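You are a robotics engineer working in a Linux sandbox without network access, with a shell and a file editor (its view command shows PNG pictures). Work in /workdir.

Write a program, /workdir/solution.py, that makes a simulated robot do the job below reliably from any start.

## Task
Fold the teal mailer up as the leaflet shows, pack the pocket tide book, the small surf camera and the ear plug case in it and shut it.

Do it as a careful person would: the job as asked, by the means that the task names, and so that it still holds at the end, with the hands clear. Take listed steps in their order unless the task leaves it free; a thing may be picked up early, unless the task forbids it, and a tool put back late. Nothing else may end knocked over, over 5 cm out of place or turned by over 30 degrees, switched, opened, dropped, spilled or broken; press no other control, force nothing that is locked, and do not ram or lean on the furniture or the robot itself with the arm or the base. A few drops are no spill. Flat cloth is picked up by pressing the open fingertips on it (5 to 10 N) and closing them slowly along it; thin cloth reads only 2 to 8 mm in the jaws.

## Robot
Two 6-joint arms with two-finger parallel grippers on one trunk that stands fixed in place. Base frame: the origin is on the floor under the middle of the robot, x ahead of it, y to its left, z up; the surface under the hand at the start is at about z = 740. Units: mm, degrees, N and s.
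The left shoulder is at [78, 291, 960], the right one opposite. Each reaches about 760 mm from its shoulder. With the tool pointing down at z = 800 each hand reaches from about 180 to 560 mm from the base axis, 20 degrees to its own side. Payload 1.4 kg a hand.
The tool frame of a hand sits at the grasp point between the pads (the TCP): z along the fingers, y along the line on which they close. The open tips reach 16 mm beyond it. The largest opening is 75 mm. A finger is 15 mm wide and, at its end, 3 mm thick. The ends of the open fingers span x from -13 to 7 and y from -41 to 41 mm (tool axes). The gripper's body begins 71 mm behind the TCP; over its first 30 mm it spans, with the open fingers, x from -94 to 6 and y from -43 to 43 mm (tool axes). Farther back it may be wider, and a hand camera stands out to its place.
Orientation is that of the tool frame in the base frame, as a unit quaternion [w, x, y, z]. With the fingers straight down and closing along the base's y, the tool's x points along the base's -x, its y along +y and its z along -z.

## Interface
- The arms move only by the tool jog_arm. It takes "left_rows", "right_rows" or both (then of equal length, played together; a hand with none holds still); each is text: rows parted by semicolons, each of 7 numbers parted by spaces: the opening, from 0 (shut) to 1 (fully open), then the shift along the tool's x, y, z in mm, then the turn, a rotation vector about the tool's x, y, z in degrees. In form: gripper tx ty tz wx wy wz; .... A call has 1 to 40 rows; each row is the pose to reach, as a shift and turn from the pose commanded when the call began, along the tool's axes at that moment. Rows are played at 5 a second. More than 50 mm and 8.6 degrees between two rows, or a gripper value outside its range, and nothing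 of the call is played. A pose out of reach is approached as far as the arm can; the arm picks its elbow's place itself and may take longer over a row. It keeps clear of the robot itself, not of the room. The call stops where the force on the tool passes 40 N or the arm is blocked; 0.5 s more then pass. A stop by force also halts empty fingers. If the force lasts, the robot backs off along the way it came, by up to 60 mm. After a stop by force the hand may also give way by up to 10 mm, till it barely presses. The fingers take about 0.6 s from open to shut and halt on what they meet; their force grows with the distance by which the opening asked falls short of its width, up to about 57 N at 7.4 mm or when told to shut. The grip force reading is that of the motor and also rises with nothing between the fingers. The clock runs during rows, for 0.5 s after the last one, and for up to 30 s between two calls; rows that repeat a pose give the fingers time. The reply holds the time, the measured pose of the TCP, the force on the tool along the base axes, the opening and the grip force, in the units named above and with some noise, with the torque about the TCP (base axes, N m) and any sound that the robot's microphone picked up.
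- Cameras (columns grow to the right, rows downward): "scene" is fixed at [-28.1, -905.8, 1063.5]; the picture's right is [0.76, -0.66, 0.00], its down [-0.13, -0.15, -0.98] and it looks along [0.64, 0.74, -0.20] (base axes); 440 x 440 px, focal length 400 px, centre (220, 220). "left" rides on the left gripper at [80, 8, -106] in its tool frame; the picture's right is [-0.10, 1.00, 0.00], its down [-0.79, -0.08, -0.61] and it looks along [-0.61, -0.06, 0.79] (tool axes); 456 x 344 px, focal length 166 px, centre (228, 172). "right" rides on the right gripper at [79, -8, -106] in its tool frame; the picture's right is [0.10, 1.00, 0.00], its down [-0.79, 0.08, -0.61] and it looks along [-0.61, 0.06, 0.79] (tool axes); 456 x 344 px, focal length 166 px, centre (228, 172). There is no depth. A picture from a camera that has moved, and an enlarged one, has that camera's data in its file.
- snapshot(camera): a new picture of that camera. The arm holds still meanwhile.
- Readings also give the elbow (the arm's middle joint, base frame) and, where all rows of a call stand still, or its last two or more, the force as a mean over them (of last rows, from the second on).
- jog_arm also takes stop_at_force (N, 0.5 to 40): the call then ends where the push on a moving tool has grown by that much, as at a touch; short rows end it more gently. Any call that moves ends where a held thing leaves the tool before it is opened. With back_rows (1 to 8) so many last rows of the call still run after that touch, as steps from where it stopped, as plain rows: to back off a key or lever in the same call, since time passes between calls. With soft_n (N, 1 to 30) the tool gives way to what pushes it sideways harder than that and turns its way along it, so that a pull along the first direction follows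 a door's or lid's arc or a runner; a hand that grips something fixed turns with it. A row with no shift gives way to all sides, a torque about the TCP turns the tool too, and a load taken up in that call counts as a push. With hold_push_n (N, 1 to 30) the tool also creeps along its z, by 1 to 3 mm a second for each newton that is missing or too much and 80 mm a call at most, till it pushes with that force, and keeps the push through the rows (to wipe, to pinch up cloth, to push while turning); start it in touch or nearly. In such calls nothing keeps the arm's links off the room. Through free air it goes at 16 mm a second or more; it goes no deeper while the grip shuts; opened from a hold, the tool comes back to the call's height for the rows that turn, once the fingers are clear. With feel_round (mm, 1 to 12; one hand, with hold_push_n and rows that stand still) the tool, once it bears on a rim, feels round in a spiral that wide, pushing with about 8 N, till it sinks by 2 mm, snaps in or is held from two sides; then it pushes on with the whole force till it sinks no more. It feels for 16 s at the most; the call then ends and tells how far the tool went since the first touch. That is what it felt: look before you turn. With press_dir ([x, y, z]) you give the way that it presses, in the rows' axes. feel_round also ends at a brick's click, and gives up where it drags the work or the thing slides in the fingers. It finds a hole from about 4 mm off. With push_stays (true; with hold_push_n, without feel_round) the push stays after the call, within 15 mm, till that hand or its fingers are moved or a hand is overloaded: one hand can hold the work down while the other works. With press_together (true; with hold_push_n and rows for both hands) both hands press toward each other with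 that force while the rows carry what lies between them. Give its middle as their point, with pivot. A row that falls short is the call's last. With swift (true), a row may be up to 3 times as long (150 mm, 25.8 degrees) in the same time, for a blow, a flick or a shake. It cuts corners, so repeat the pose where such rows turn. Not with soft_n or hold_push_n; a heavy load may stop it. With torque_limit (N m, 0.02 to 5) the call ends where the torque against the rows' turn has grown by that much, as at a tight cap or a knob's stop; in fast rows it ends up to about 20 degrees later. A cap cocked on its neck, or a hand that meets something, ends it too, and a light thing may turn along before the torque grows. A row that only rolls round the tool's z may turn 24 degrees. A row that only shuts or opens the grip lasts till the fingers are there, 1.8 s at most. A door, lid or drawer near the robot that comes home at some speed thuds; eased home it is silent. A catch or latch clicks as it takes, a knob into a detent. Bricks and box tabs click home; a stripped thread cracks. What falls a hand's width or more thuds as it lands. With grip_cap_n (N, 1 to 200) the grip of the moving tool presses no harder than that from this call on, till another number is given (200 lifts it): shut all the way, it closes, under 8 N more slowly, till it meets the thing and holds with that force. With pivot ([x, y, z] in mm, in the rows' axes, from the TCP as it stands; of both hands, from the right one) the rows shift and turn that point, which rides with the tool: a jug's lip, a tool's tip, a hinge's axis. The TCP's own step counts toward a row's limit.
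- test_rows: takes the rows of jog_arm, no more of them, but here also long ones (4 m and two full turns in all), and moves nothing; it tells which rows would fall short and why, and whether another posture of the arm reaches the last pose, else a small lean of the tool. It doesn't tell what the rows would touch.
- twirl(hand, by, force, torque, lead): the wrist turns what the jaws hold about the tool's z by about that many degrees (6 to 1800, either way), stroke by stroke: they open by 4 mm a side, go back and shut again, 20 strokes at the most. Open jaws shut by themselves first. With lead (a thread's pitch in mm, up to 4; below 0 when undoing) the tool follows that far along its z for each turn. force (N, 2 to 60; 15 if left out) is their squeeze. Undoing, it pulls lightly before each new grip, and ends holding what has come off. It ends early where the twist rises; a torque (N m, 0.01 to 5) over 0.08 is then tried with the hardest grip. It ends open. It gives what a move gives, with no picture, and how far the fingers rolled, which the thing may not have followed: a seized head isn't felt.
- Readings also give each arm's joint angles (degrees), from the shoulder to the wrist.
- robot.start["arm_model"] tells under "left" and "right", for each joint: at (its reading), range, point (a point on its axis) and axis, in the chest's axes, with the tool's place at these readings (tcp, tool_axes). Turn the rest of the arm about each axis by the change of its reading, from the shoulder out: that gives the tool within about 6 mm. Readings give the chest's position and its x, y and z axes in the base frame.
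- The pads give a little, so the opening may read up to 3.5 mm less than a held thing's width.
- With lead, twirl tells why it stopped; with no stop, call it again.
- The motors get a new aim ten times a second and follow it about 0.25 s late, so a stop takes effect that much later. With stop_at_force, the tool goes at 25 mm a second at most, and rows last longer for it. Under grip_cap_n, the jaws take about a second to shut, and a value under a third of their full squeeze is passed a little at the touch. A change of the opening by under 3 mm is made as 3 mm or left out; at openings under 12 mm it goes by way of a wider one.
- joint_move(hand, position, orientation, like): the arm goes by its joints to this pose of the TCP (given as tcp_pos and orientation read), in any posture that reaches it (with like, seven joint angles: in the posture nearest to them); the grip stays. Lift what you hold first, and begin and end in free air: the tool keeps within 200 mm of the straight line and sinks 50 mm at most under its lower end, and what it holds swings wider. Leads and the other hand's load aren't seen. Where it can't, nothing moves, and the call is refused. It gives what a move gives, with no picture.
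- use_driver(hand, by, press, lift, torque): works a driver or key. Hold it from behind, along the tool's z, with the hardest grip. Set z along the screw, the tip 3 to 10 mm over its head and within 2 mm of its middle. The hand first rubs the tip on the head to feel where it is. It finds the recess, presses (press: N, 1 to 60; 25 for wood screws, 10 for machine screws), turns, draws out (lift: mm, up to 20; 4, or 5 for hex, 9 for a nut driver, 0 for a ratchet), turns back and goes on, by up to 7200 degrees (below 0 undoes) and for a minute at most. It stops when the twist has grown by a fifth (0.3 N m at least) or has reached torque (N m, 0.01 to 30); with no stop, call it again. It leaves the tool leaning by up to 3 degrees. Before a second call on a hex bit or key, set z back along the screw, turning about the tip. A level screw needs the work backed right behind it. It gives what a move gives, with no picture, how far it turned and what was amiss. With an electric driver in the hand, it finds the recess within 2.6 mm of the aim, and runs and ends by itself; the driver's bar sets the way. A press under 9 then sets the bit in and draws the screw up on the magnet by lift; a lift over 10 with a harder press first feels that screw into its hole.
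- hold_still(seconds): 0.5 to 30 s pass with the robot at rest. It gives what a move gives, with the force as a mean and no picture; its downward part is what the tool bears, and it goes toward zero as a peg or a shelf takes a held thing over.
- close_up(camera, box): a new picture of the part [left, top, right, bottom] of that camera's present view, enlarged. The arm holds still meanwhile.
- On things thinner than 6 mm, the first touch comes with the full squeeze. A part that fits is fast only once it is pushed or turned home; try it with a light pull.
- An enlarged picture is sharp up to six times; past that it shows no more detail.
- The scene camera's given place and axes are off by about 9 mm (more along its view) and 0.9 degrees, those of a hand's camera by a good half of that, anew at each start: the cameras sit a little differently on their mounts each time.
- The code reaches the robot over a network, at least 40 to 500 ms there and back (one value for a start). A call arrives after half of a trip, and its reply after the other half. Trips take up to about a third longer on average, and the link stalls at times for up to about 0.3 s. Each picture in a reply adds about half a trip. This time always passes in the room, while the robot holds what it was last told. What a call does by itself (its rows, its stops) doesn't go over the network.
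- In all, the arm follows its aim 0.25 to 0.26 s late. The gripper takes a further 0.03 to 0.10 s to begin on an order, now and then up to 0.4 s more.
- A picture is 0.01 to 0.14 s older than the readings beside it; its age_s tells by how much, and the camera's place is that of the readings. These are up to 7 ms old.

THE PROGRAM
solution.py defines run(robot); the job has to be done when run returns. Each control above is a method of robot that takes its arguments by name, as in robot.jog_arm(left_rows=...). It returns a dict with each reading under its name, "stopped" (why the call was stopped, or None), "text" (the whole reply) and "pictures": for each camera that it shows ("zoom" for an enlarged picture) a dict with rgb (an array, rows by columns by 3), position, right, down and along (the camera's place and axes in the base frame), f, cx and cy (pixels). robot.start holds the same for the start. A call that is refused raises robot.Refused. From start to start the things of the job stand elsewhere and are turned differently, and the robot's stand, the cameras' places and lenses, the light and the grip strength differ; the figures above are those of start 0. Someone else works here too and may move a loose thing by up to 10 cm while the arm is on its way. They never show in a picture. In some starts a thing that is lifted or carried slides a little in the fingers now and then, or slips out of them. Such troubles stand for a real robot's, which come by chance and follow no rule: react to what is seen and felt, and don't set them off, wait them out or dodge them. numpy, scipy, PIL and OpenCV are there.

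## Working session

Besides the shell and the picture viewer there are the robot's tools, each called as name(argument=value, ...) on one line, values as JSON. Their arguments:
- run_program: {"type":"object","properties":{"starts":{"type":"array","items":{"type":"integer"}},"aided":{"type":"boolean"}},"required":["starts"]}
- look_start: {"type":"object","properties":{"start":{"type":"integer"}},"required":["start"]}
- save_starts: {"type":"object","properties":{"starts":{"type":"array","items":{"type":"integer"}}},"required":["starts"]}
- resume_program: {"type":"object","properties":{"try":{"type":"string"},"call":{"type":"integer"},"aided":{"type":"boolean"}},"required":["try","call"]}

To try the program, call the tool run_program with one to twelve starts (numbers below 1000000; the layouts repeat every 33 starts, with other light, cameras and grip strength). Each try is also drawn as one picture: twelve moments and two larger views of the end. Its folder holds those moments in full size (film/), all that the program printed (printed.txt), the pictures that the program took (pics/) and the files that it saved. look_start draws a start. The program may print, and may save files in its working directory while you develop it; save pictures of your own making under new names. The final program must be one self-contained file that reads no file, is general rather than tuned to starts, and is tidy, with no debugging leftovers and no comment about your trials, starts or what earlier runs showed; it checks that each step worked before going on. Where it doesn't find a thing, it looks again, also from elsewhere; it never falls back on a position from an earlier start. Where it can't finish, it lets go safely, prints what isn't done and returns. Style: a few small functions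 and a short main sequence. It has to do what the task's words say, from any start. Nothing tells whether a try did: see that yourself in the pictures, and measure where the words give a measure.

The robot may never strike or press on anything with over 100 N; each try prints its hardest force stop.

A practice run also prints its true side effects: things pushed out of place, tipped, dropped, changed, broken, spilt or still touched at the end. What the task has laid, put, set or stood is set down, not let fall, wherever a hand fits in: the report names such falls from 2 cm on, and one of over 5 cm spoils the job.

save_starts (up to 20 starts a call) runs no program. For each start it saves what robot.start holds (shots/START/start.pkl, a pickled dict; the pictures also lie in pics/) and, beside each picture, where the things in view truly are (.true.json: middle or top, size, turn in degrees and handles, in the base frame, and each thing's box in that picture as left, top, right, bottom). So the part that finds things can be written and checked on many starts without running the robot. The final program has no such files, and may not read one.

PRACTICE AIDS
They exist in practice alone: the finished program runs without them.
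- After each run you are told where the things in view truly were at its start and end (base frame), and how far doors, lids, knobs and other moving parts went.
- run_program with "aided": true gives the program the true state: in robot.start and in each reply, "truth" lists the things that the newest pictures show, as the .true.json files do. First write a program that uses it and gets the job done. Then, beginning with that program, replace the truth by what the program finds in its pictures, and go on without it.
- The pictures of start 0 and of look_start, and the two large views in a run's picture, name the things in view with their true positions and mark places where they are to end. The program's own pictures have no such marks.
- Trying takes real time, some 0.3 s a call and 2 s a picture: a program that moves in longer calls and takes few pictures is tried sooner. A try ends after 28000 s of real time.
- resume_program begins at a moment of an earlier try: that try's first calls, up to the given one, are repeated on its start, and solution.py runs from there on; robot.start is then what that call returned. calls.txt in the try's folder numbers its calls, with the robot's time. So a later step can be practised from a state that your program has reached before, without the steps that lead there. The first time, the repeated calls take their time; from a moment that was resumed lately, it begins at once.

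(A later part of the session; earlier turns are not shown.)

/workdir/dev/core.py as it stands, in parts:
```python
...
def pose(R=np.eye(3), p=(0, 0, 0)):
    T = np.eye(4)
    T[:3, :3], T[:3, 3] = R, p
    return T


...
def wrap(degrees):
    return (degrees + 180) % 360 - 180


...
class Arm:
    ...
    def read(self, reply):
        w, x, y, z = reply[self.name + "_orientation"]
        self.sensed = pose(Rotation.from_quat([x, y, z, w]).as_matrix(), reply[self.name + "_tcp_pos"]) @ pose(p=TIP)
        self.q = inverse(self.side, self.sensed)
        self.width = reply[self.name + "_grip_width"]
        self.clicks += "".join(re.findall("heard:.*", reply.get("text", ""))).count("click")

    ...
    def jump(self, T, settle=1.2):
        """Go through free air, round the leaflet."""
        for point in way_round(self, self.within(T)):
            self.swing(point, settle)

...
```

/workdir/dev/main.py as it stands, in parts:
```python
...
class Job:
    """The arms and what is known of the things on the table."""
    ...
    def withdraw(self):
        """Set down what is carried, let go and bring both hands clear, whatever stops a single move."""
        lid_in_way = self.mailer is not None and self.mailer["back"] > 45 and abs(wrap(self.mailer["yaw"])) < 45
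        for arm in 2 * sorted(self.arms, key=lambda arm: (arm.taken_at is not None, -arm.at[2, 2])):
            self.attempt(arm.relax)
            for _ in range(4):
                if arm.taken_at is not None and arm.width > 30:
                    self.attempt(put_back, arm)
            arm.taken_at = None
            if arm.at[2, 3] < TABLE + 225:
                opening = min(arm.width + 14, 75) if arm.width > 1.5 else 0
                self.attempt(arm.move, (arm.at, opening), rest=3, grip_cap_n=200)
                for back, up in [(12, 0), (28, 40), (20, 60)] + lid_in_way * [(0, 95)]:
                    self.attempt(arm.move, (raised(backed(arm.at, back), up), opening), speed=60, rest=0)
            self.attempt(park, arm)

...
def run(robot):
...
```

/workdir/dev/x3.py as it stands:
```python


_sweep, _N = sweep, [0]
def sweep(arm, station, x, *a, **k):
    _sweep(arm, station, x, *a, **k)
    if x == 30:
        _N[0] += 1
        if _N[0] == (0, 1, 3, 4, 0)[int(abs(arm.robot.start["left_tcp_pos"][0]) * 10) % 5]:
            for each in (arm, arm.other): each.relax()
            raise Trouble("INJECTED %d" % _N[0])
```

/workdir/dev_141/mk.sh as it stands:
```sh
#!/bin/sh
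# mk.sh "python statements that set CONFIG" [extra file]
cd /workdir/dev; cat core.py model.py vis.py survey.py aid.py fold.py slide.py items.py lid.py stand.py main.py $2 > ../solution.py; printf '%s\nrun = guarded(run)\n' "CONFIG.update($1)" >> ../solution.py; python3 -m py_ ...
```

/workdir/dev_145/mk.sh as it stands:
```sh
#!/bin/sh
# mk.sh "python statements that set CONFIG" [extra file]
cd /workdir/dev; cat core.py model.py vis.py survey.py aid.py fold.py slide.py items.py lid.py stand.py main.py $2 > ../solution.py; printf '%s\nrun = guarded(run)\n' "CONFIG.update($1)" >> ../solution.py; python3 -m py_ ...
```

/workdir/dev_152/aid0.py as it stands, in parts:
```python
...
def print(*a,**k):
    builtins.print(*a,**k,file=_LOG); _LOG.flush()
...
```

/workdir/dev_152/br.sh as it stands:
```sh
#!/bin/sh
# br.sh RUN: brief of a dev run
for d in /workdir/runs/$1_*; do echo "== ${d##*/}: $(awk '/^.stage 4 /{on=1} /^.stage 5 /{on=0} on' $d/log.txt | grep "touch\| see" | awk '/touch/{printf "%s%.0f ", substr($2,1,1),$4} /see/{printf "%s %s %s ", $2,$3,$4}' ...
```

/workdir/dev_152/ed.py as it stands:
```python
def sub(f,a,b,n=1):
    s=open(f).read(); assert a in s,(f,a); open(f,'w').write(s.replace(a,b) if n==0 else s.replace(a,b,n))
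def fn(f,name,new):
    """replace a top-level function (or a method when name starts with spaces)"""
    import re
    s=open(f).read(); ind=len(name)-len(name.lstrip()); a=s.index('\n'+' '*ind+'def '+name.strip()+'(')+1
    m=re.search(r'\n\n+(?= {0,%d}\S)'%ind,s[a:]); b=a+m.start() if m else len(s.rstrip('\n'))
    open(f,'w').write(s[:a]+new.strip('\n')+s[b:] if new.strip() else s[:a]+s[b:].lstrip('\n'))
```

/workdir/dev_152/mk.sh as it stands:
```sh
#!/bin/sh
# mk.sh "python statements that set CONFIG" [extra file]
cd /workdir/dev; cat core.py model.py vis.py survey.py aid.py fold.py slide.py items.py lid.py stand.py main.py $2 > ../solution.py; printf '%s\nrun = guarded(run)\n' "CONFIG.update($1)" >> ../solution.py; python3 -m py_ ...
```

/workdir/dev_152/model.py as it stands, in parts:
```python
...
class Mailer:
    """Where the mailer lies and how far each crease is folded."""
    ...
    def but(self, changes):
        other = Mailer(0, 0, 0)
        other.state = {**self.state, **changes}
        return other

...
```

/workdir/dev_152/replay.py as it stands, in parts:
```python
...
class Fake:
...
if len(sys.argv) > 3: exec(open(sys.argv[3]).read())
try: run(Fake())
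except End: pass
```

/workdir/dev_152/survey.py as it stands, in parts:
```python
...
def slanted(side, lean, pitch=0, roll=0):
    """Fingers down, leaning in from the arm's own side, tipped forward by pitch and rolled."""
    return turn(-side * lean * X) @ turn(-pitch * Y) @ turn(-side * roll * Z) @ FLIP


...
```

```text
truly, at the end (base frame, mm): teal mailer middle [429.0, 69.0, 742.0], turned -2.0 degrees; pocket tide book middle [364.0, 547.0, 748.0], turned 178.0 degrees; teal mailer inside top [430.0, 73.0, 743.0], turned -2.0 degrees; small surf camera middle [343.0, -347.0, 752.0], turned -91.0 degrees; ear plug case middle [468.0, 544.0, 749.0], turned -20.0 degrees; teal mailer front wall middle [427.0, 5.0, 771.0], turned to 71.0 degrees (shut 90.0, open 0.0); teal mailer back wall middle [432.0, 128.0, 773.0], turned to 81.0 degrees (shut 90.0, open 0.0); teal mailer left outer wall middle [307.0, 73.0, 742.0], turned to 0.0 degrees (shut 90.0, open 0.0); teal mailer left back ear middle [322.0, 138.0, 770.0], turned to -15.0 degrees (shut 90.0, open 0.0); teal mailer right front ear middle [538.0, 1.0, 770.0], turned to 0.2 degrees (shut 90.0, open 0.0); teal mailer left front ear middle [316.0, 9.0, 770.0], turned to 0.2 degrees (shut 90.0, open 0.0); teal mailer left wall top middle [272.0, 75.0, 742.0], turned to 0.3 degrees (shut 90.0, open 0.0); teal mailer lid middle [432.0, 141.0, 856.0], turned to -0.2 degrees (shut 90.0, open 0.0); teal mailer left lid wing middle [330.0, 145.0, 856.0], turned to 0.6 degrees (shut 90.0, open 0.0); teal mailer right outer wall middle [552.0, 64.0, 742.0], turned to 0.0 degrees (shut 90.0, open 0.0); teal mailer left inner wall middle [238.0, 76.0, 742.0], turned to 0.0 degrees (shut 90.0, open 0.0)
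truly, parts that move: teal mailer right lid wing turns from 90 (shut) to 0 (open) degrees: 0 at the start, 0 to 0 on the way, -0 at the end; teal mailer right front ear turns from 90 (shut) to 0 (open) degrees: -0 at the start, -0 to 0.9 on the way, 0.2 at the end; teal mailer right back ear turns from 90 (shut) to 0 (open) degrees: 0 at the start, -31.4 to 1.2 on the way, -15 at the end; teal mailer front wall turns from 90 (shut) to 0 (open) degrees: 0 at the start, 0 to 101.8 on the way, 71 at the end; teal mailer right inner wall turns from 90 (shut) to 0 (open) degrees: 0 at the start, 0 to 0 on the way, 0 at the end; teal mailer right wall top turns from 90 (shut) to 0 (open) degrees: 0 at the start, 0 to 0.2 on the way, 0.2 at the end; teal mailer right outer wall turns from 90 (shut) to 0 (open) degrees: -0 at the start, -0 to 1.8 on the way, 0 at the end; teal mailer lid turns from 90 (shut) to 0 (open) degrees: -0 at the start, -4 to 12.2 on the way, -0.2 at the end
ERR TypeError("can't multiply sequence by non-int of type 'numpy.bool'")

start 699: the program ran to its end; ended at 582 s after 344 calls; force stops 0; side effects: lost mailer is still touched; lost mailer front is still touched; picture: runs/156_start699/film.png
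truly, at the start (base frame, mm): teal mailer middle [321.0, 35.0, 741.0], turned -76.0 degrees; pocket tide book middle [402.0, 311.0, 748.0], turned -6.0 degrees; teal mailer inside top [325.0, 36.0, 743.0], turned -76.0 degrees; small surf camera middle [285.0, -328.0, 752.0], turned -20.0 degrees; ear plug case middle [293.0, 347.0, 749.0], turned 110.0 degrees; teal mailer left inner wall middle [276.0, 221.0, 741.0], turned to 0.0 degrees (shut 90.0, open 0.0); teal mailer left wall top middle [284.0, 188.0, 741.0], turned to 0.0 degrees (shut 90.0, open 0.0); teal mailer left outer wall middle [292.0, 154.0, 741.0], turned to -0.0 degrees (shut 90.0, open 0.0); teal mailer left back ear middle [377.0, 163.0, 741.0], turned to 0.0 degrees (shut 90.0, open 0.0); teal mailer right front ear middle [265.0, -93.0, 741.0], turned to -0.0 degrees (shut 90.0, open 0.0); teal mailer front wall middle [238.0, 15.0, 741.0], turned to 0.0 degrees (shut 90.0, open 0.0); teal mailer right outer wall middle [350.0, -84.0, 741.0], turned to -0.0 degrees (shut 90.0, open 0.0); teal mailer left lid wing middle [462.0, 174.0, 741.0], turned to 0.0 degrees (shut 90.0, open 0.0); teal mailer left front ear middle [213.0, 123.0, 741.0], turned to -0.0 degrees (shut 90.0, open 0.0); teal mailer right wall top middle [358.0, -118.0, 741.0], turned to 0.0 degrees (shut 90.0, open 0.0); teal mailer right inner wall middle [366.0, -152.0, 741.0], turned to 0.0 degrees (shut 90.0, open 0.0)
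truly, at the end (base frame, mm): teal mailer middle [427.0, 82.0, 742.0], turned 4.0 degrees; pocket tide book middle [468.0, 546.0, 748.0], turned -2.0 degrees; teal mailer inside top [427.0, 86.0, 743.0], turned 4.0 degrees; small surf camera middle [285.0, -328.0, 752.0], turned -20.0 degrees; teal mailer front wall middle [433.0, 13.0, 769.0], turned to 61.4 degrees (shut 90.0, open 0.0); teal mailer back wall middle [423.0, 139.0, 773.0], turned to 84.6 degrees (shut 90.0, open 0.0); teal mailer left outer wall middle [305.0, 72.0, 742.0], turned to 0.0 degrees (shut 90.0, open 0.0); teal mailer left back ear middle [315.0, 143.0, 770.0], turned to -31.6 degrees (shut 90.0, open 0.0); teal mailer right front ear middle [544.0, 22.0, 768.0], turned to 0.0 degrees (shut 90.0, open 0.0); teal mailer left front ear middle [322.0, 5.0, 768.0], turned to 0.0 degrees (shut 90.0, open 0.0); teal mailer left wall top middle [270.0, 70.0, 742.0], turned to 0.1 degrees (shut 90.0, open 0.0); teal mailer lid middle [422.0, 147.0, 856.0], turned to -0.3 degrees (shut 90.0, open 0.0); teal mailer left lid wing middle [320.0, 139.0, 857.0], turned to 0.0 degrees (shut 90.0, open 0.0); teal mailer right outer wall middle [549.0, 92.0, 742.0], turned to -0.0 degrees (shut 90.0, open 0.0); teal mailer left inner wall middle [236.0, 67.0, 742.0], turned to -0.0 degrees (shut 90.0, open 0.0); teal mailer right wall top middle [584.0, 94.0, 742.0], turned to 0.3 degrees (shut 90.0, open 0.0)
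truly, parts that move: teal mailer left inner wall turns from 90 (shut) to 0 (open) degrees: 0 at the start, 0 to 0 on the way, -0 at the end; teal mailer left wall top turns from 90 (shut) to 0 (open) degrees: 0 at the start, 0 to 0.2 on the way, 0.1 at the end; teal mailer left outer wall turns from 90 (shut) to 0 (open) degrees: -0 at the start, -0 to 2.4 on the way, 0 at the end; teal mailer left back ear turns from 90 (shut) to 0 (open) degrees: 0 at the start, -58.4 to 0.5 on the way, -31.6 at the end; teal mailer right front ear turns from 90 (shut) to 0 (open) degrees: -0 at the start, -0 to 0.1 on the way, 0 at the end; teal mailer front wall turns from 90 (shut) to 0 (open) degrees: 0 at the start, 0 to 96 on the way, 61.4 at the end; teal mailer right outer wall turns from 90 (shut) to 0 (open) degrees: -0 at the start, -0 to 2.5 on the way, -0 at the end; teal mailer left lid wing turns from 90 (shut) to 0 (open) degrees: 0 at the start, 0 to 0 on the way, 0 at the end
ERR TypeError("can't multiply sequence by non-int of type 'numpy.bool'")

start 698: the program ran to its end; ended at 445 s after 290 calls; force stops 0; side effects: lost mailer is still touched; picture: runs/156_start698/film.png
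truly, at the start (base frame, mm): teal mailer middle [333.0, 43.0, 741.0], turned 44.0 degrees; pocket tide book middle [524.0, 318.0, 748.0], turned -80.0 degrees; teal mailer inside top [330.0, 46.0, 743.0], turned 44.0 degrees; small surf camera middle [343.0, -202.0, 752.0], turned -120.0 degrees; ear plug case middle [499.0, 466.0, 749.0], turned -45.0 degrees; teal mailer left outer wall middle [245.0, -42.0, 741.0], turned to -0.0 degrees (shut 90.0, open 0.0); teal mailer left wall top middle [220.0, -66.0, 741.0], turned to 0.0 degrees (shut 90.0, open 0.0); teal mailer left front ear middle [312.0, -95.0, 741.0], turned to -0.0 degrees (shut 90.0, open 0.0); teal mailer right lid wing middle [289.0, 237.0, 741.0], turned to 0.0 degrees (shut 90.0, open 0.0); teal mailer left back ear middle [195.0, 26.0, 741.0], turned to 0.0 degrees (shut 90.0, open 0.0); teal mailer left inner wall middle [196.0, -90.0, 741.0], turned to 0.0 degrees (shut 90.0, open 0.0); teal mailer front wall middle [393.0, -18.0, 741.0], turned to 0.0 degrees (shut 90.0, open 0.0); teal mailer right back ear middle [355.0, 181.0, 741.0], turned to 0.0 degrees (shut 90.0, open 0.0); teal mailer back wall middle [274.0, 105.0, 741.0], turned to -0.0 degrees (shut 90.0, open 0.0); teal mailer left lid wing middle [141.0, 94.0, 741.0], turned to 0.0 degrees (shut 90.0, open 0.0); teal mailer right inner wall middle [471.0, 177.0, 741.0], turned to 0.0 degrees (shut 90.0, open 0.0)
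truly, at the end (base frame, mm): teal mailer middle [396.0, 92.0, 741.0], turned 4.0 degrees; pocket tide book middle [447.0, 559.0, 748.0], turned 0.0 degrees; teal mailer inside top [396.0, 96.0, 743.0], turned 4.0 degrees; small surf camera middle [344.0, -341.0, 752.0], turned -90.0 degrees; ear plug case middle [341.0, 559.0, 749.0], turned -65.0 degrees; teal mailer back wall middle [393.0, 149.0, 773.0], turned to 84.1 degrees (shut 90.0, open 0.0); teal mailer left outer wall middle [274.0, 84.0, 742.0], turned to 0.0 degrees (shut 90.0, open 0.0); teal mailer left back ear middle [283.0, 152.0, 770.0], turned to -25.0 degrees (shut 90.0, open 0.0); teal mailer front wall middle [401.0, 8.0, 750.0], turned to 16.0 degrees (shut 90.0, open 0.0); teal mailer left wall top middle [239.0, 82.0, 742.0], turned to 0.1 degrees (shut 90.0, open 0.0); teal mailer left front ear middle [290.0, 2.0, 750.0], turned to 0.0 degrees (shut 90.0, open 0.0); teal mailer right front ear middle [512.0, 16.0, 750.0], turned to 0.0 degrees (shut 90.0, open 0.0); teal mailer lid middle [392.0, 157.0, 856.0], turned to 0.0 degrees (shut 90.0, open 0.0); teal mailer left lid wing middle [290.0, 151.0, 857.0], turned to 0.1 degrees (shut 90.0, open 0.0); teal mailer left inner wall middle [205.0, 80.0, 742.0], turned to -0.0 degrees (shut 90.0, open 0.0); teal mailer right back ear middle [501.0, 165.0, 770.0], turned to -25.0 degrees (shut 90.0, open 0.0)
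truly, parts that move: teal mailer left outer wall turns from 90 (shut) to 0 (open) degrees: -0 at the start, -0 to 2.6 on the way, 0 at the end; teal mailer left wall top turns from 90 (shut) to 0 (open) degrees: 0 at the start, 0 to 0.2 on the way, 0.1 at the end; teal mailer left front ear turns from 90 (shut) to 0 (open) degrees: -0 at the start, -0 to -0 on the way, 0 at the end; teal mailer right lid wing turns from 90 (shut) to 0 (open) degrees: 0 at the start, -0.1 to 0.1 on the way, -0.1 at the end; teal mailer left back ear turns from 90 (shut) to 0 (open) degrees: 0 at the start, -48.1 to 0.3 on the way, -25 at the end; teal mailer left inner wall turns from 90 (shut) to 0 (open) degrees: 0 at the start, 0 to 0 on the way, -0 at the end; teal mailer front wall turns from 90 (shut) to 0 (open) degrees: 0 at the start, 0 to 43.6 on the way, 16 at the end; teal mailer right back ear turns from 90 (shut) to 0 (open) degrees: 0 at the start, -48.1 to 0.2 on the way, -25 at the end
ERR TypeError("can't multiply sequence by non-int of type 'numpy.bool'")

start 671: the program ran to its end; ended at 1551 s after 839 calls; force stops 0; side effects: none; picture: runs/156_start671/film.png
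truly, at the start (base frame, mm): teal mailer middle [401.0, 217.0, 741.0], turned -132.0 degrees; pocket tide book middle [459.0, 499.0, 748.0], turned 111.0 degrees; teal mailer inside top [404.0, 215.0, 743.0], turned -132.0 degrees; small surf camera middle [271.0, -278.0, 752.0], turned -51.0 degrees; ear plug case middle [246.0, 299.0, 749.0], turned 113.0 degrees; teal mailer right inner wall middle [273.0, 74.0, 741.0], turned to 0.0 degrees (shut 90.0, open 0.0); teal mailer right wall top middle [296.0, 100.0, 741.0], turned to 0.0 degrees (shut 90.0, open 0.0); teal mailer left front ear middle [412.0, 356.0, 741.0], turned to -0.0 degrees (shut 90.0, open 0.0); teal mailer right outer wall middle [319.0, 126.0, 741.0], turned to -0.0 degrees (shut 90.0, open 0.0); teal mailer right back ear middle [389.0, 78.0, 741.0], turned to 0.0 degrees (shut 90.0, open 0.0); teal mailer front wall middle [337.0, 274.0, 741.0], turned to 0.0 degrees (shut 90.0, open 0.0); teal mailer right front ear middle [264.0, 190.0, 741.0], turned to -0.0 degrees (shut 90.0, open 0.0); teal mailer right lid wing middle [459.0, 28.0, 741.0], turned to 0.0 degrees (shut 90.0, open 0.0); teal mailer left outer wall middle [482.0, 309.0, 741.0], turned to -0.0 degrees (shut 90.0, open 0.0); teal mailer left wall top middle [505.0, 335.0, 741.0], turned to 0.0 degrees (shut 90.0, open 0.0); teal mailer left inner wall middle [528.0, 360.0, 741.0], turned to 0.0 degrees (shut 90.0, open 0.0)
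truly, at the end (base frame, mm): teal mailer middle [449.0, 117.0, 741.0], turned -94.0 degrees; teal mailer inside top [453.0, 117.0, 743.0], turned -94.0 degrees; small surf camera middle [433.0, 145.0, 755.0], turned -92.0 degrees; teal mailer left wall top middle [455.0, 205.0, 804.0], turned to 90.8 degrees (shut 90.0, open 0.0); teal mailer left front ear middle [425.0, 207.0, 772.0], turned to 89.5 degrees (shut 90.0, open 0.0); teal mailer left outer wall middle [455.0, 208.0, 773.0], turned to 89.6 degrees (shut 90.0, open 0.0); teal mailer left inner wall middle [455.0, 201.0, 773.0], turned to 88.6 degrees (shut 90.0, open 0.0); teal mailer left back ear middle [484.0, 203.0, 771.0], turned to 89.5 degrees (shut 90.0, open 0.0); teal mailer front wall middle [395.0, 121.0, 773.0], turned to 89.2 degrees (shut 90.0, open 0.0); teal mailer tuck flap middle [398.0, 121.0, 772.0], turned to 88.4 degrees (shut 90.0, open 0.0); teal mailer lid middle [450.0, 117.0, 802.0], turned to 91.2 degrees (shut 90.0, open 0.0); teal mailer back wall middle [502.0, 114.0, 773.0], turned to 91.2 degrees (shut 90.0, open 0.0); teal mailer right wall top middle [443.0, 30.0, 805.0], turned to 89.9 degrees (shut 90.0, open 0.0); teal mailer right front ear middle [413.0, 32.0, 772.0], turned to 89.5 degrees (shut 90.0, open 0.0); teal mailer right lid wing middle [445.0, 38.0, 779.0], turned to 91.5 degrees (shut 90.0, open 0.0); teal mailer right inner wall middle [444.0, 33.0, 774.0], turned to 89.5 degrees (shut 90.0, open 0.0)
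truly, parts that move: teal mailer right inner wall turns from 90 (shut) to 0 (open) degrees: 0 at the start, -0.1 to 112.2 on the way, 89.5 at the end; teal mailer right wall top turns from 90 (shut) to 0 (open) degrees: 0 at the start, 0 to 98.8 on the way, 89.9 at the end; teal mailer left front ear turns from 90 (shut) to 0 (open) degrees: -0 at the start, -12 to 155.9 on the way, 89.5 at the end; teal mailer right outer wall turns from 90 (shut) to 0 (open) degrees: -0 at the start, -0 to 90.4 on the way, 89.6 at the end; teal mailer right back ear turns from 90 (shut) to 0 (open) degrees: 0 at the start, -43 to 154.8 on the way, 89.5 at the end; teal mailer front wall turns from 90 (shut) to 0 (open) degrees: 0 at the start, 0 to 142.2 on the way, 89.2 at the end; teal mailer right front ear turns from 90 (shut) to 0 (open) degrees: -0 at the start, -12 to 153.3 on the way, 89.5 at the end; teal mailer right lid wing turns from 90 (shut) to 0 (open) degrees: 0 at the start, -0.4 to 154.2 on the way, 91.5 at the end
The mailer is folded, packed and shut.

start 663: the program ran to its end; ended at 1271 s after 666 calls; force stops 0; side effects: none; picture: runs/156_start663/film.png
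truly, at the start (base frame, mm): teal mailer middle [395.0, 125.0, 741.0], turned -108.0 degrees; pocket tide book middle [588.0, 416.0, 748.0], turned 66.0 degrees; teal mailer inside top [399.0, 124.0, 743.0], turned -108.0 degrees; small surf camera middle [556.0, -96.0, 752.0], turned 126.0 degrees; ear plug case middle [589.0, 275.0, 749.0], turned -17.0 degrees; teal mailer left front ear middle [348.0, 257.0, 741.0], turned to -0.0 degrees (shut 90.0, open 0.0); teal mailer left inner wall middle [453.0, 308.0, 741.0], turned to 0.0 degrees (shut 90.0, open 0.0); teal mailer left wall top middle [442.0, 275.0, 741.0], turned to 0.0 degrees (shut 90.0, open 0.0); teal mailer right inner wall middle [337.0, -57.0, 741.0], turned to 0.0 degrees (shut 90.0, open 0.0); teal mailer left outer wall middle [432.0, 242.0, 741.0], turned to -0.0 degrees (shut 90.0, open 0.0); teal mailer right wall top middle [347.0, -25.0, 741.0], turned to 0.0 degrees (shut 90.0, open 0.0); teal mailer right front ear middle [281.0, 45.0, 741.0], turned to -0.0 degrees (shut 90.0, open 0.0); teal mailer right outer wall middle [358.0, 9.0, 741.0], turned to -0.0 degrees (shut 90.0, open 0.0); teal mailer front wall middle [314.0, 151.0, 741.0], turned to 0.0 degrees (shut 90.0, open 0.0); teal mailer right back ear middle [441.0, -6.0, 741.0], turned to 0.0 degrees (shut 90.0, open 0.0); teal mailer left back ear middle [509.0, 206.0, 741.0], turned to 0.0 degrees (shut 90.0, open 0.0)
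truly, at the end (base frame, mm): teal mailer middle [440.0, 108.0, 741.0], turned -90.0 degrees; teal mailer inside top [444.0, 108.0, 743.0], turned -90.0 degrees; small surf camera middle [365.0, -331.0, 752.0], turned 90.0 degrees; ear plug case middle [476.0, 636.0, 749.0], turned -13.0 degrees; teal mailer left outer wall middle [439.0, 199.0, 773.0], turned to 89.6 degrees (shut 90.0, open 0.0); teal mailer left lid wing middle [494.0, 211.0, 857.0], turned to -0.0 degrees (shut 90.0, open 0.0); teal mailer left back ear middle [469.0, 196.0, 772.0], turned to 89.5 degrees (shut 90.0, open 0.0); teal mailer left wall top middle [439.0, 196.0, 805.0], turned to 88.8 degrees (shut 90.0, open 0.0); teal mailer left front ear middle [408.0, 195.0, 772.0], turned to 89.5 degrees (shut 90.0, open 0.0); teal mailer left inner wall middle [439.0, 192.0, 774.0], turned to 90.5 degrees (shut 90.0, open 0.0)
truly, parts that move: teal mailer left front ear turns from 90 (shut) to 0 (open) degrees: -0 at the start, -13.1 to 155.9 on the way, 89.5 at the end; teal mailer left inner wall turns from 90 (shut) to 0 (open) degrees: 0 at the start, 0 to 108.9 on the way, 90.5 at the end; teal mailer left wall top turns from 90 (shut) to 0 (open) degrees: 0 at the start, 0 to 98.7 on the way, 88.8 at the end; teal mailer right inner wall turns from 90 (shut) to 0 (open) degrees: 0 at the start, -0.1 to 107.8 on the way, 89.6 at the end; teal mailer left outer wall turns from 90 (shut) to 0 (open) degrees: -0 at the start, -0 to 90.4 on the way, 89.6 at the end; teal mailer right wall top turns from 90 (shut) to 0 (open) degrees: 0 at the start, -0.1 to 98.8 on the way, 89.8 at the end; teal mailer right front ear turns from 90 (shut) to 0 (open) degrees: -0 at the start, -13.1 to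 157.5 on the way, 89.5 at the end; teal mailer right outer wall turns from 90 (shut) to 0 (open) degrees: -0 at the start, -0 to 90.5 on the way, 89.6 at the end
ERR TypeError("can't multiply sequence by non-int of type 'numpy.bool'")
```

```bash
cd /workdir/dev; python3 - <<'E'
from ed import *
sub('main.py','''        lid_in_way = self.mailer is not None and self.mailer["back"] > 45 and abs(wrap(self.mailer["yaw"])) < 45
''','''        retreat = [(12, 0), (28, 40), (20, 60)]
        if self.mailer and self.mailer["back"] > 45 and abs(wrap(self.mailer["yaw"])) < 45:
            retreat.append((0, 95))     # the upright lid is in the left hand's way
''')
sub('main.py','[(12, 0), (28, 40), (20, 60)] + lid_in_way * [(0, 95)]','retreat')
E
cd ..; for s in 633 663; do echo == $s; tail -32 runs/156_start$s/log.txt | cut -c1-170; done; sh dev/br.sh 156 | cut -c1-150; grep -h -E "hook|REFUSED|  off" runs/156*/log.txt | cut -c1-120
```

```text
== 633
.t1135 l[448.4 560.5 841. ] e[4.2 1.1 7. ] F[-9. -5. -1.] w75
  located book [  1.2 451.3 567.4 180.2]
  err [2.  7.6] -0
.t1138 l[429.9 564.6 801.8] e[-2.  -2.8 -6.3] F[ 4.  4. -1.] w75
.t1140 l[444.5 563.7 763. ] e[-3.3 -3.8 -3.7] F[-4. -2.  2.] w75
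.t1143 l[450.1 567.5 753.3] e[-3.   0.1  9.1] F[-8. -5.  8.] w75
.t1144 l[452.5 566.6 756.8] e[-0.6 -0.8  1.4] F[-0.  0. -0.] w75
.t1147 l[452.2 567.3 756.1] e[-0.9 -0.1  0.8] F[ 0. -1. -0.] w51
.t1148 l[450.7 566.1 758. ] e[-2.4 -1.3 -2.2] F[ 3.  1. -3.] w51
.t1149 l[451.5 566.1 779.1] e[-1.6 -1.4 -3.1] F[ 0.  0. -3.] w51
.t1151 l[430.  455.2 781.2] e[0. 0. 0.] F[-3. -2. -0.] w0 |stopped in row 5 (left hand): the held thing left the tool; the commanded pose is now the measured one
TROUBLE facing stopped in row 5 (left hand): the held thing left the tool; the commanded pose is now the measured one
AGAIN packing the book
.t1153 r[ 272.6 -382.2  974.1] e[0.  0.1 0. ] F[ 0. -1.  0.] w0
.t1156 r[ 272.6 -381.5  974.1] e[ 2.6 -1.5 -0.9] F[2. 0. 0.] w0
.t1158 l[430.6 454.1 781.6] e[ 0.3 -0.6 -0. ] F[ 1. -0.  0.] w0
.t1159 l[430.8 452.9 780.8] e[ 0.2 -1.2 -0.8] F[-2. -1.  1.] w0
Traceback (most recent call last):
  File "solution.py", line 853, in run
    try: f(robot)
         ~^^^^^^^
  File "solution.py", line 2020, in run
    if not job.achieve(*step):
           ~~~~~~~~~~~^^^^^^^
  File "solution.py", line 1722, in achieve
    self.withdraw()
    ~~~~~~~~~~~~~^^
  File "solution.py", line 1701, in withdraw
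    for back, up in [(12, 0), (28, 40), (20, 60)] + lid_in_way * [(0, 95)]:
                                                    ~~~~~~~~~~~^~~~~~~~~~~
TypeError: can't multiply sequence by non-int of type 'numpy.bool'

== 663
.t1250 l[274.5 382.1 974.3] e[ 4.5  2.1 -0.7] F[2. 2. 1.] w0
  share book 0.78 v65
OK packing the book t1250
.stage 17 1250.0
.t1252 l[273.4 382.2 974.3] e[ 3.4  2.2 -0.7] F[2. 1. 1.] w74
.t1256 l[470.5 555.  839.7] e[ 0.9 -2.2  5.8] F[0. 0. 1.] w74
  located case [  0.7 468.9 560.7   1.4]
  err [4.9 5.6] 15
.t1260 l[447.3 546.4 797.5] e[-1.2 -1.3 -6.9] F[ 1.  1. -1.] w74
.t1261 l[463.2 557.1 764.9] e[-2.3 -1.5 -1.2] F[-3. -3.  2.] w74
.t1264 l[467.7 560.8 748.1] e[-3.4 -1.3  3.5] F[-6. -5.  7.] w74
.t1265 l[471.5 562.8 751.9] e[0.4 0.7 1.8] F[-1. -1.  0.] w74
.t1268 l[471.7 563.8 752.2] e[0.6 1.7 2.1] F[ 0. -0.  0.] w0
TROUBLE facing the case was not between the jaws
AGAIN packing the case
.t1270 l[472.1 563.3 752.4] e[ 0.4 -0.5  0.2] F[ 0. -1. -1.] w0
.t1271 l[472.5 562.7 752.2] e[ 0.4 -0.6 -0.2] F[0. 1. 0.] w0
Traceback (most recent call last):
  File "solution.py", line 853, in run
    try: f(robot)
         ~^^^^^^^
  File "solution.py", line 2020, in run
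    if not job.achieve(*step):
           ~~~~~~~~~~~^^^^^^^
  File "solution.py", line 1722, in achieve
    self.withdraw()
    ~~~~~~~~~~~~~^^
  File "solution.py", line 1701, in withdraw
    for back, up in [(12, 0), (28, 40), (20, 60)] + lid_in_way * [(0, 95)]:
                                                    ~~~~~~~~~~~^~~~~~~~~~~
TypeError: can't multiply sequence by non-int of type 'numpy.bool'

== 156_start628: 
 [  7.5 -39.5  11. ] 175.0 0 [30.1 34.8 12. ] -55.0 0 [-18.6  28.5  15. ] -95.0 0 
== 156_start632: 
 [  4.7 -38.8  11. ] -1.0 0 [24.1 27.8 12. ] -112.0 0 [-27.   27.2  15. ] -93.0 0 
== 156_start633: 
TROUBLE facing stopped in row 5 (left hand): the held thing left the tool; the commanded pose is now the measu
AGAIN packing the book

== 156_start661: 
TROUBLE raise_front INJECTED 3
AGAIN raising the front wall

== 156_start663: 
TROUBLE facing the case was not between the jaws
AGAIN packing the case

== 156_start665: 
 [  6.4 -40.8  11. ] -2.0 0 [24.  27.9 12. ] -108.0 0 [-21.   27.3  15. ] -91.0 0 
== 156_start666: 
TROUBLE raise_front INJECTED 4
AGAIN raising the front wall

== 156_start671: 
 [  7.8 -40.6  11. ] -4.0 0 [24.9 30.8 12. ] -15.0 0 [-17.9  26.8  15. ] -93.0 0 
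== 156_start698: 
TROUBLE raise_front INJECTED 1
AGAIN raising the front wall

== 156_start699: 
TROUBLE set_aside the case was not between the jaws
AGAIN setting the case aside
TROUBLE raise_front INJECTED 3
AGAIN raising the front wall

  REFUSED left [ 642.7  -42.  1004.3]
  hook left 25 170 -15 145 [-54. -19.   0.]
  off 8.606903321914173 [ -1.  -10.    0.6]
  off 7.087645778087608 [13.  6. -2.]
  off 4.3530899611453115 [-1.  -3.   1.2]
```

```bash
cd /workdir/dev; ./mk.sh '' x3.py; python3 - <<'E'
import pickle, numpy as np, os
os.makedirs('/tmp/w',exist_ok=True); os.chdir('/tmp/w')
src=open('/workdir/dev/replay.py').read()
import sys; sys.argv=['x','dev','153_start632']
exec(src[:src.index('try: run(Fake())')])
job=Job(Fake())
for m in (None, Mailer(400,90,5).but({'back':np.float64(88)}), Mailer(400,90,-90).but({'back':np.float64(88)})):
    job.mailer=m
    for a in job.arms: a.jump(pose(slanted(a.side,0,22),(350,110*a.side,745)))
    job.withdraw()
import builtins; builtins.print(open('log.txt').read()[-1500:].count('TROUBLE'), 'withdraw ok')
E
```

```text
0 withdraw ok
```

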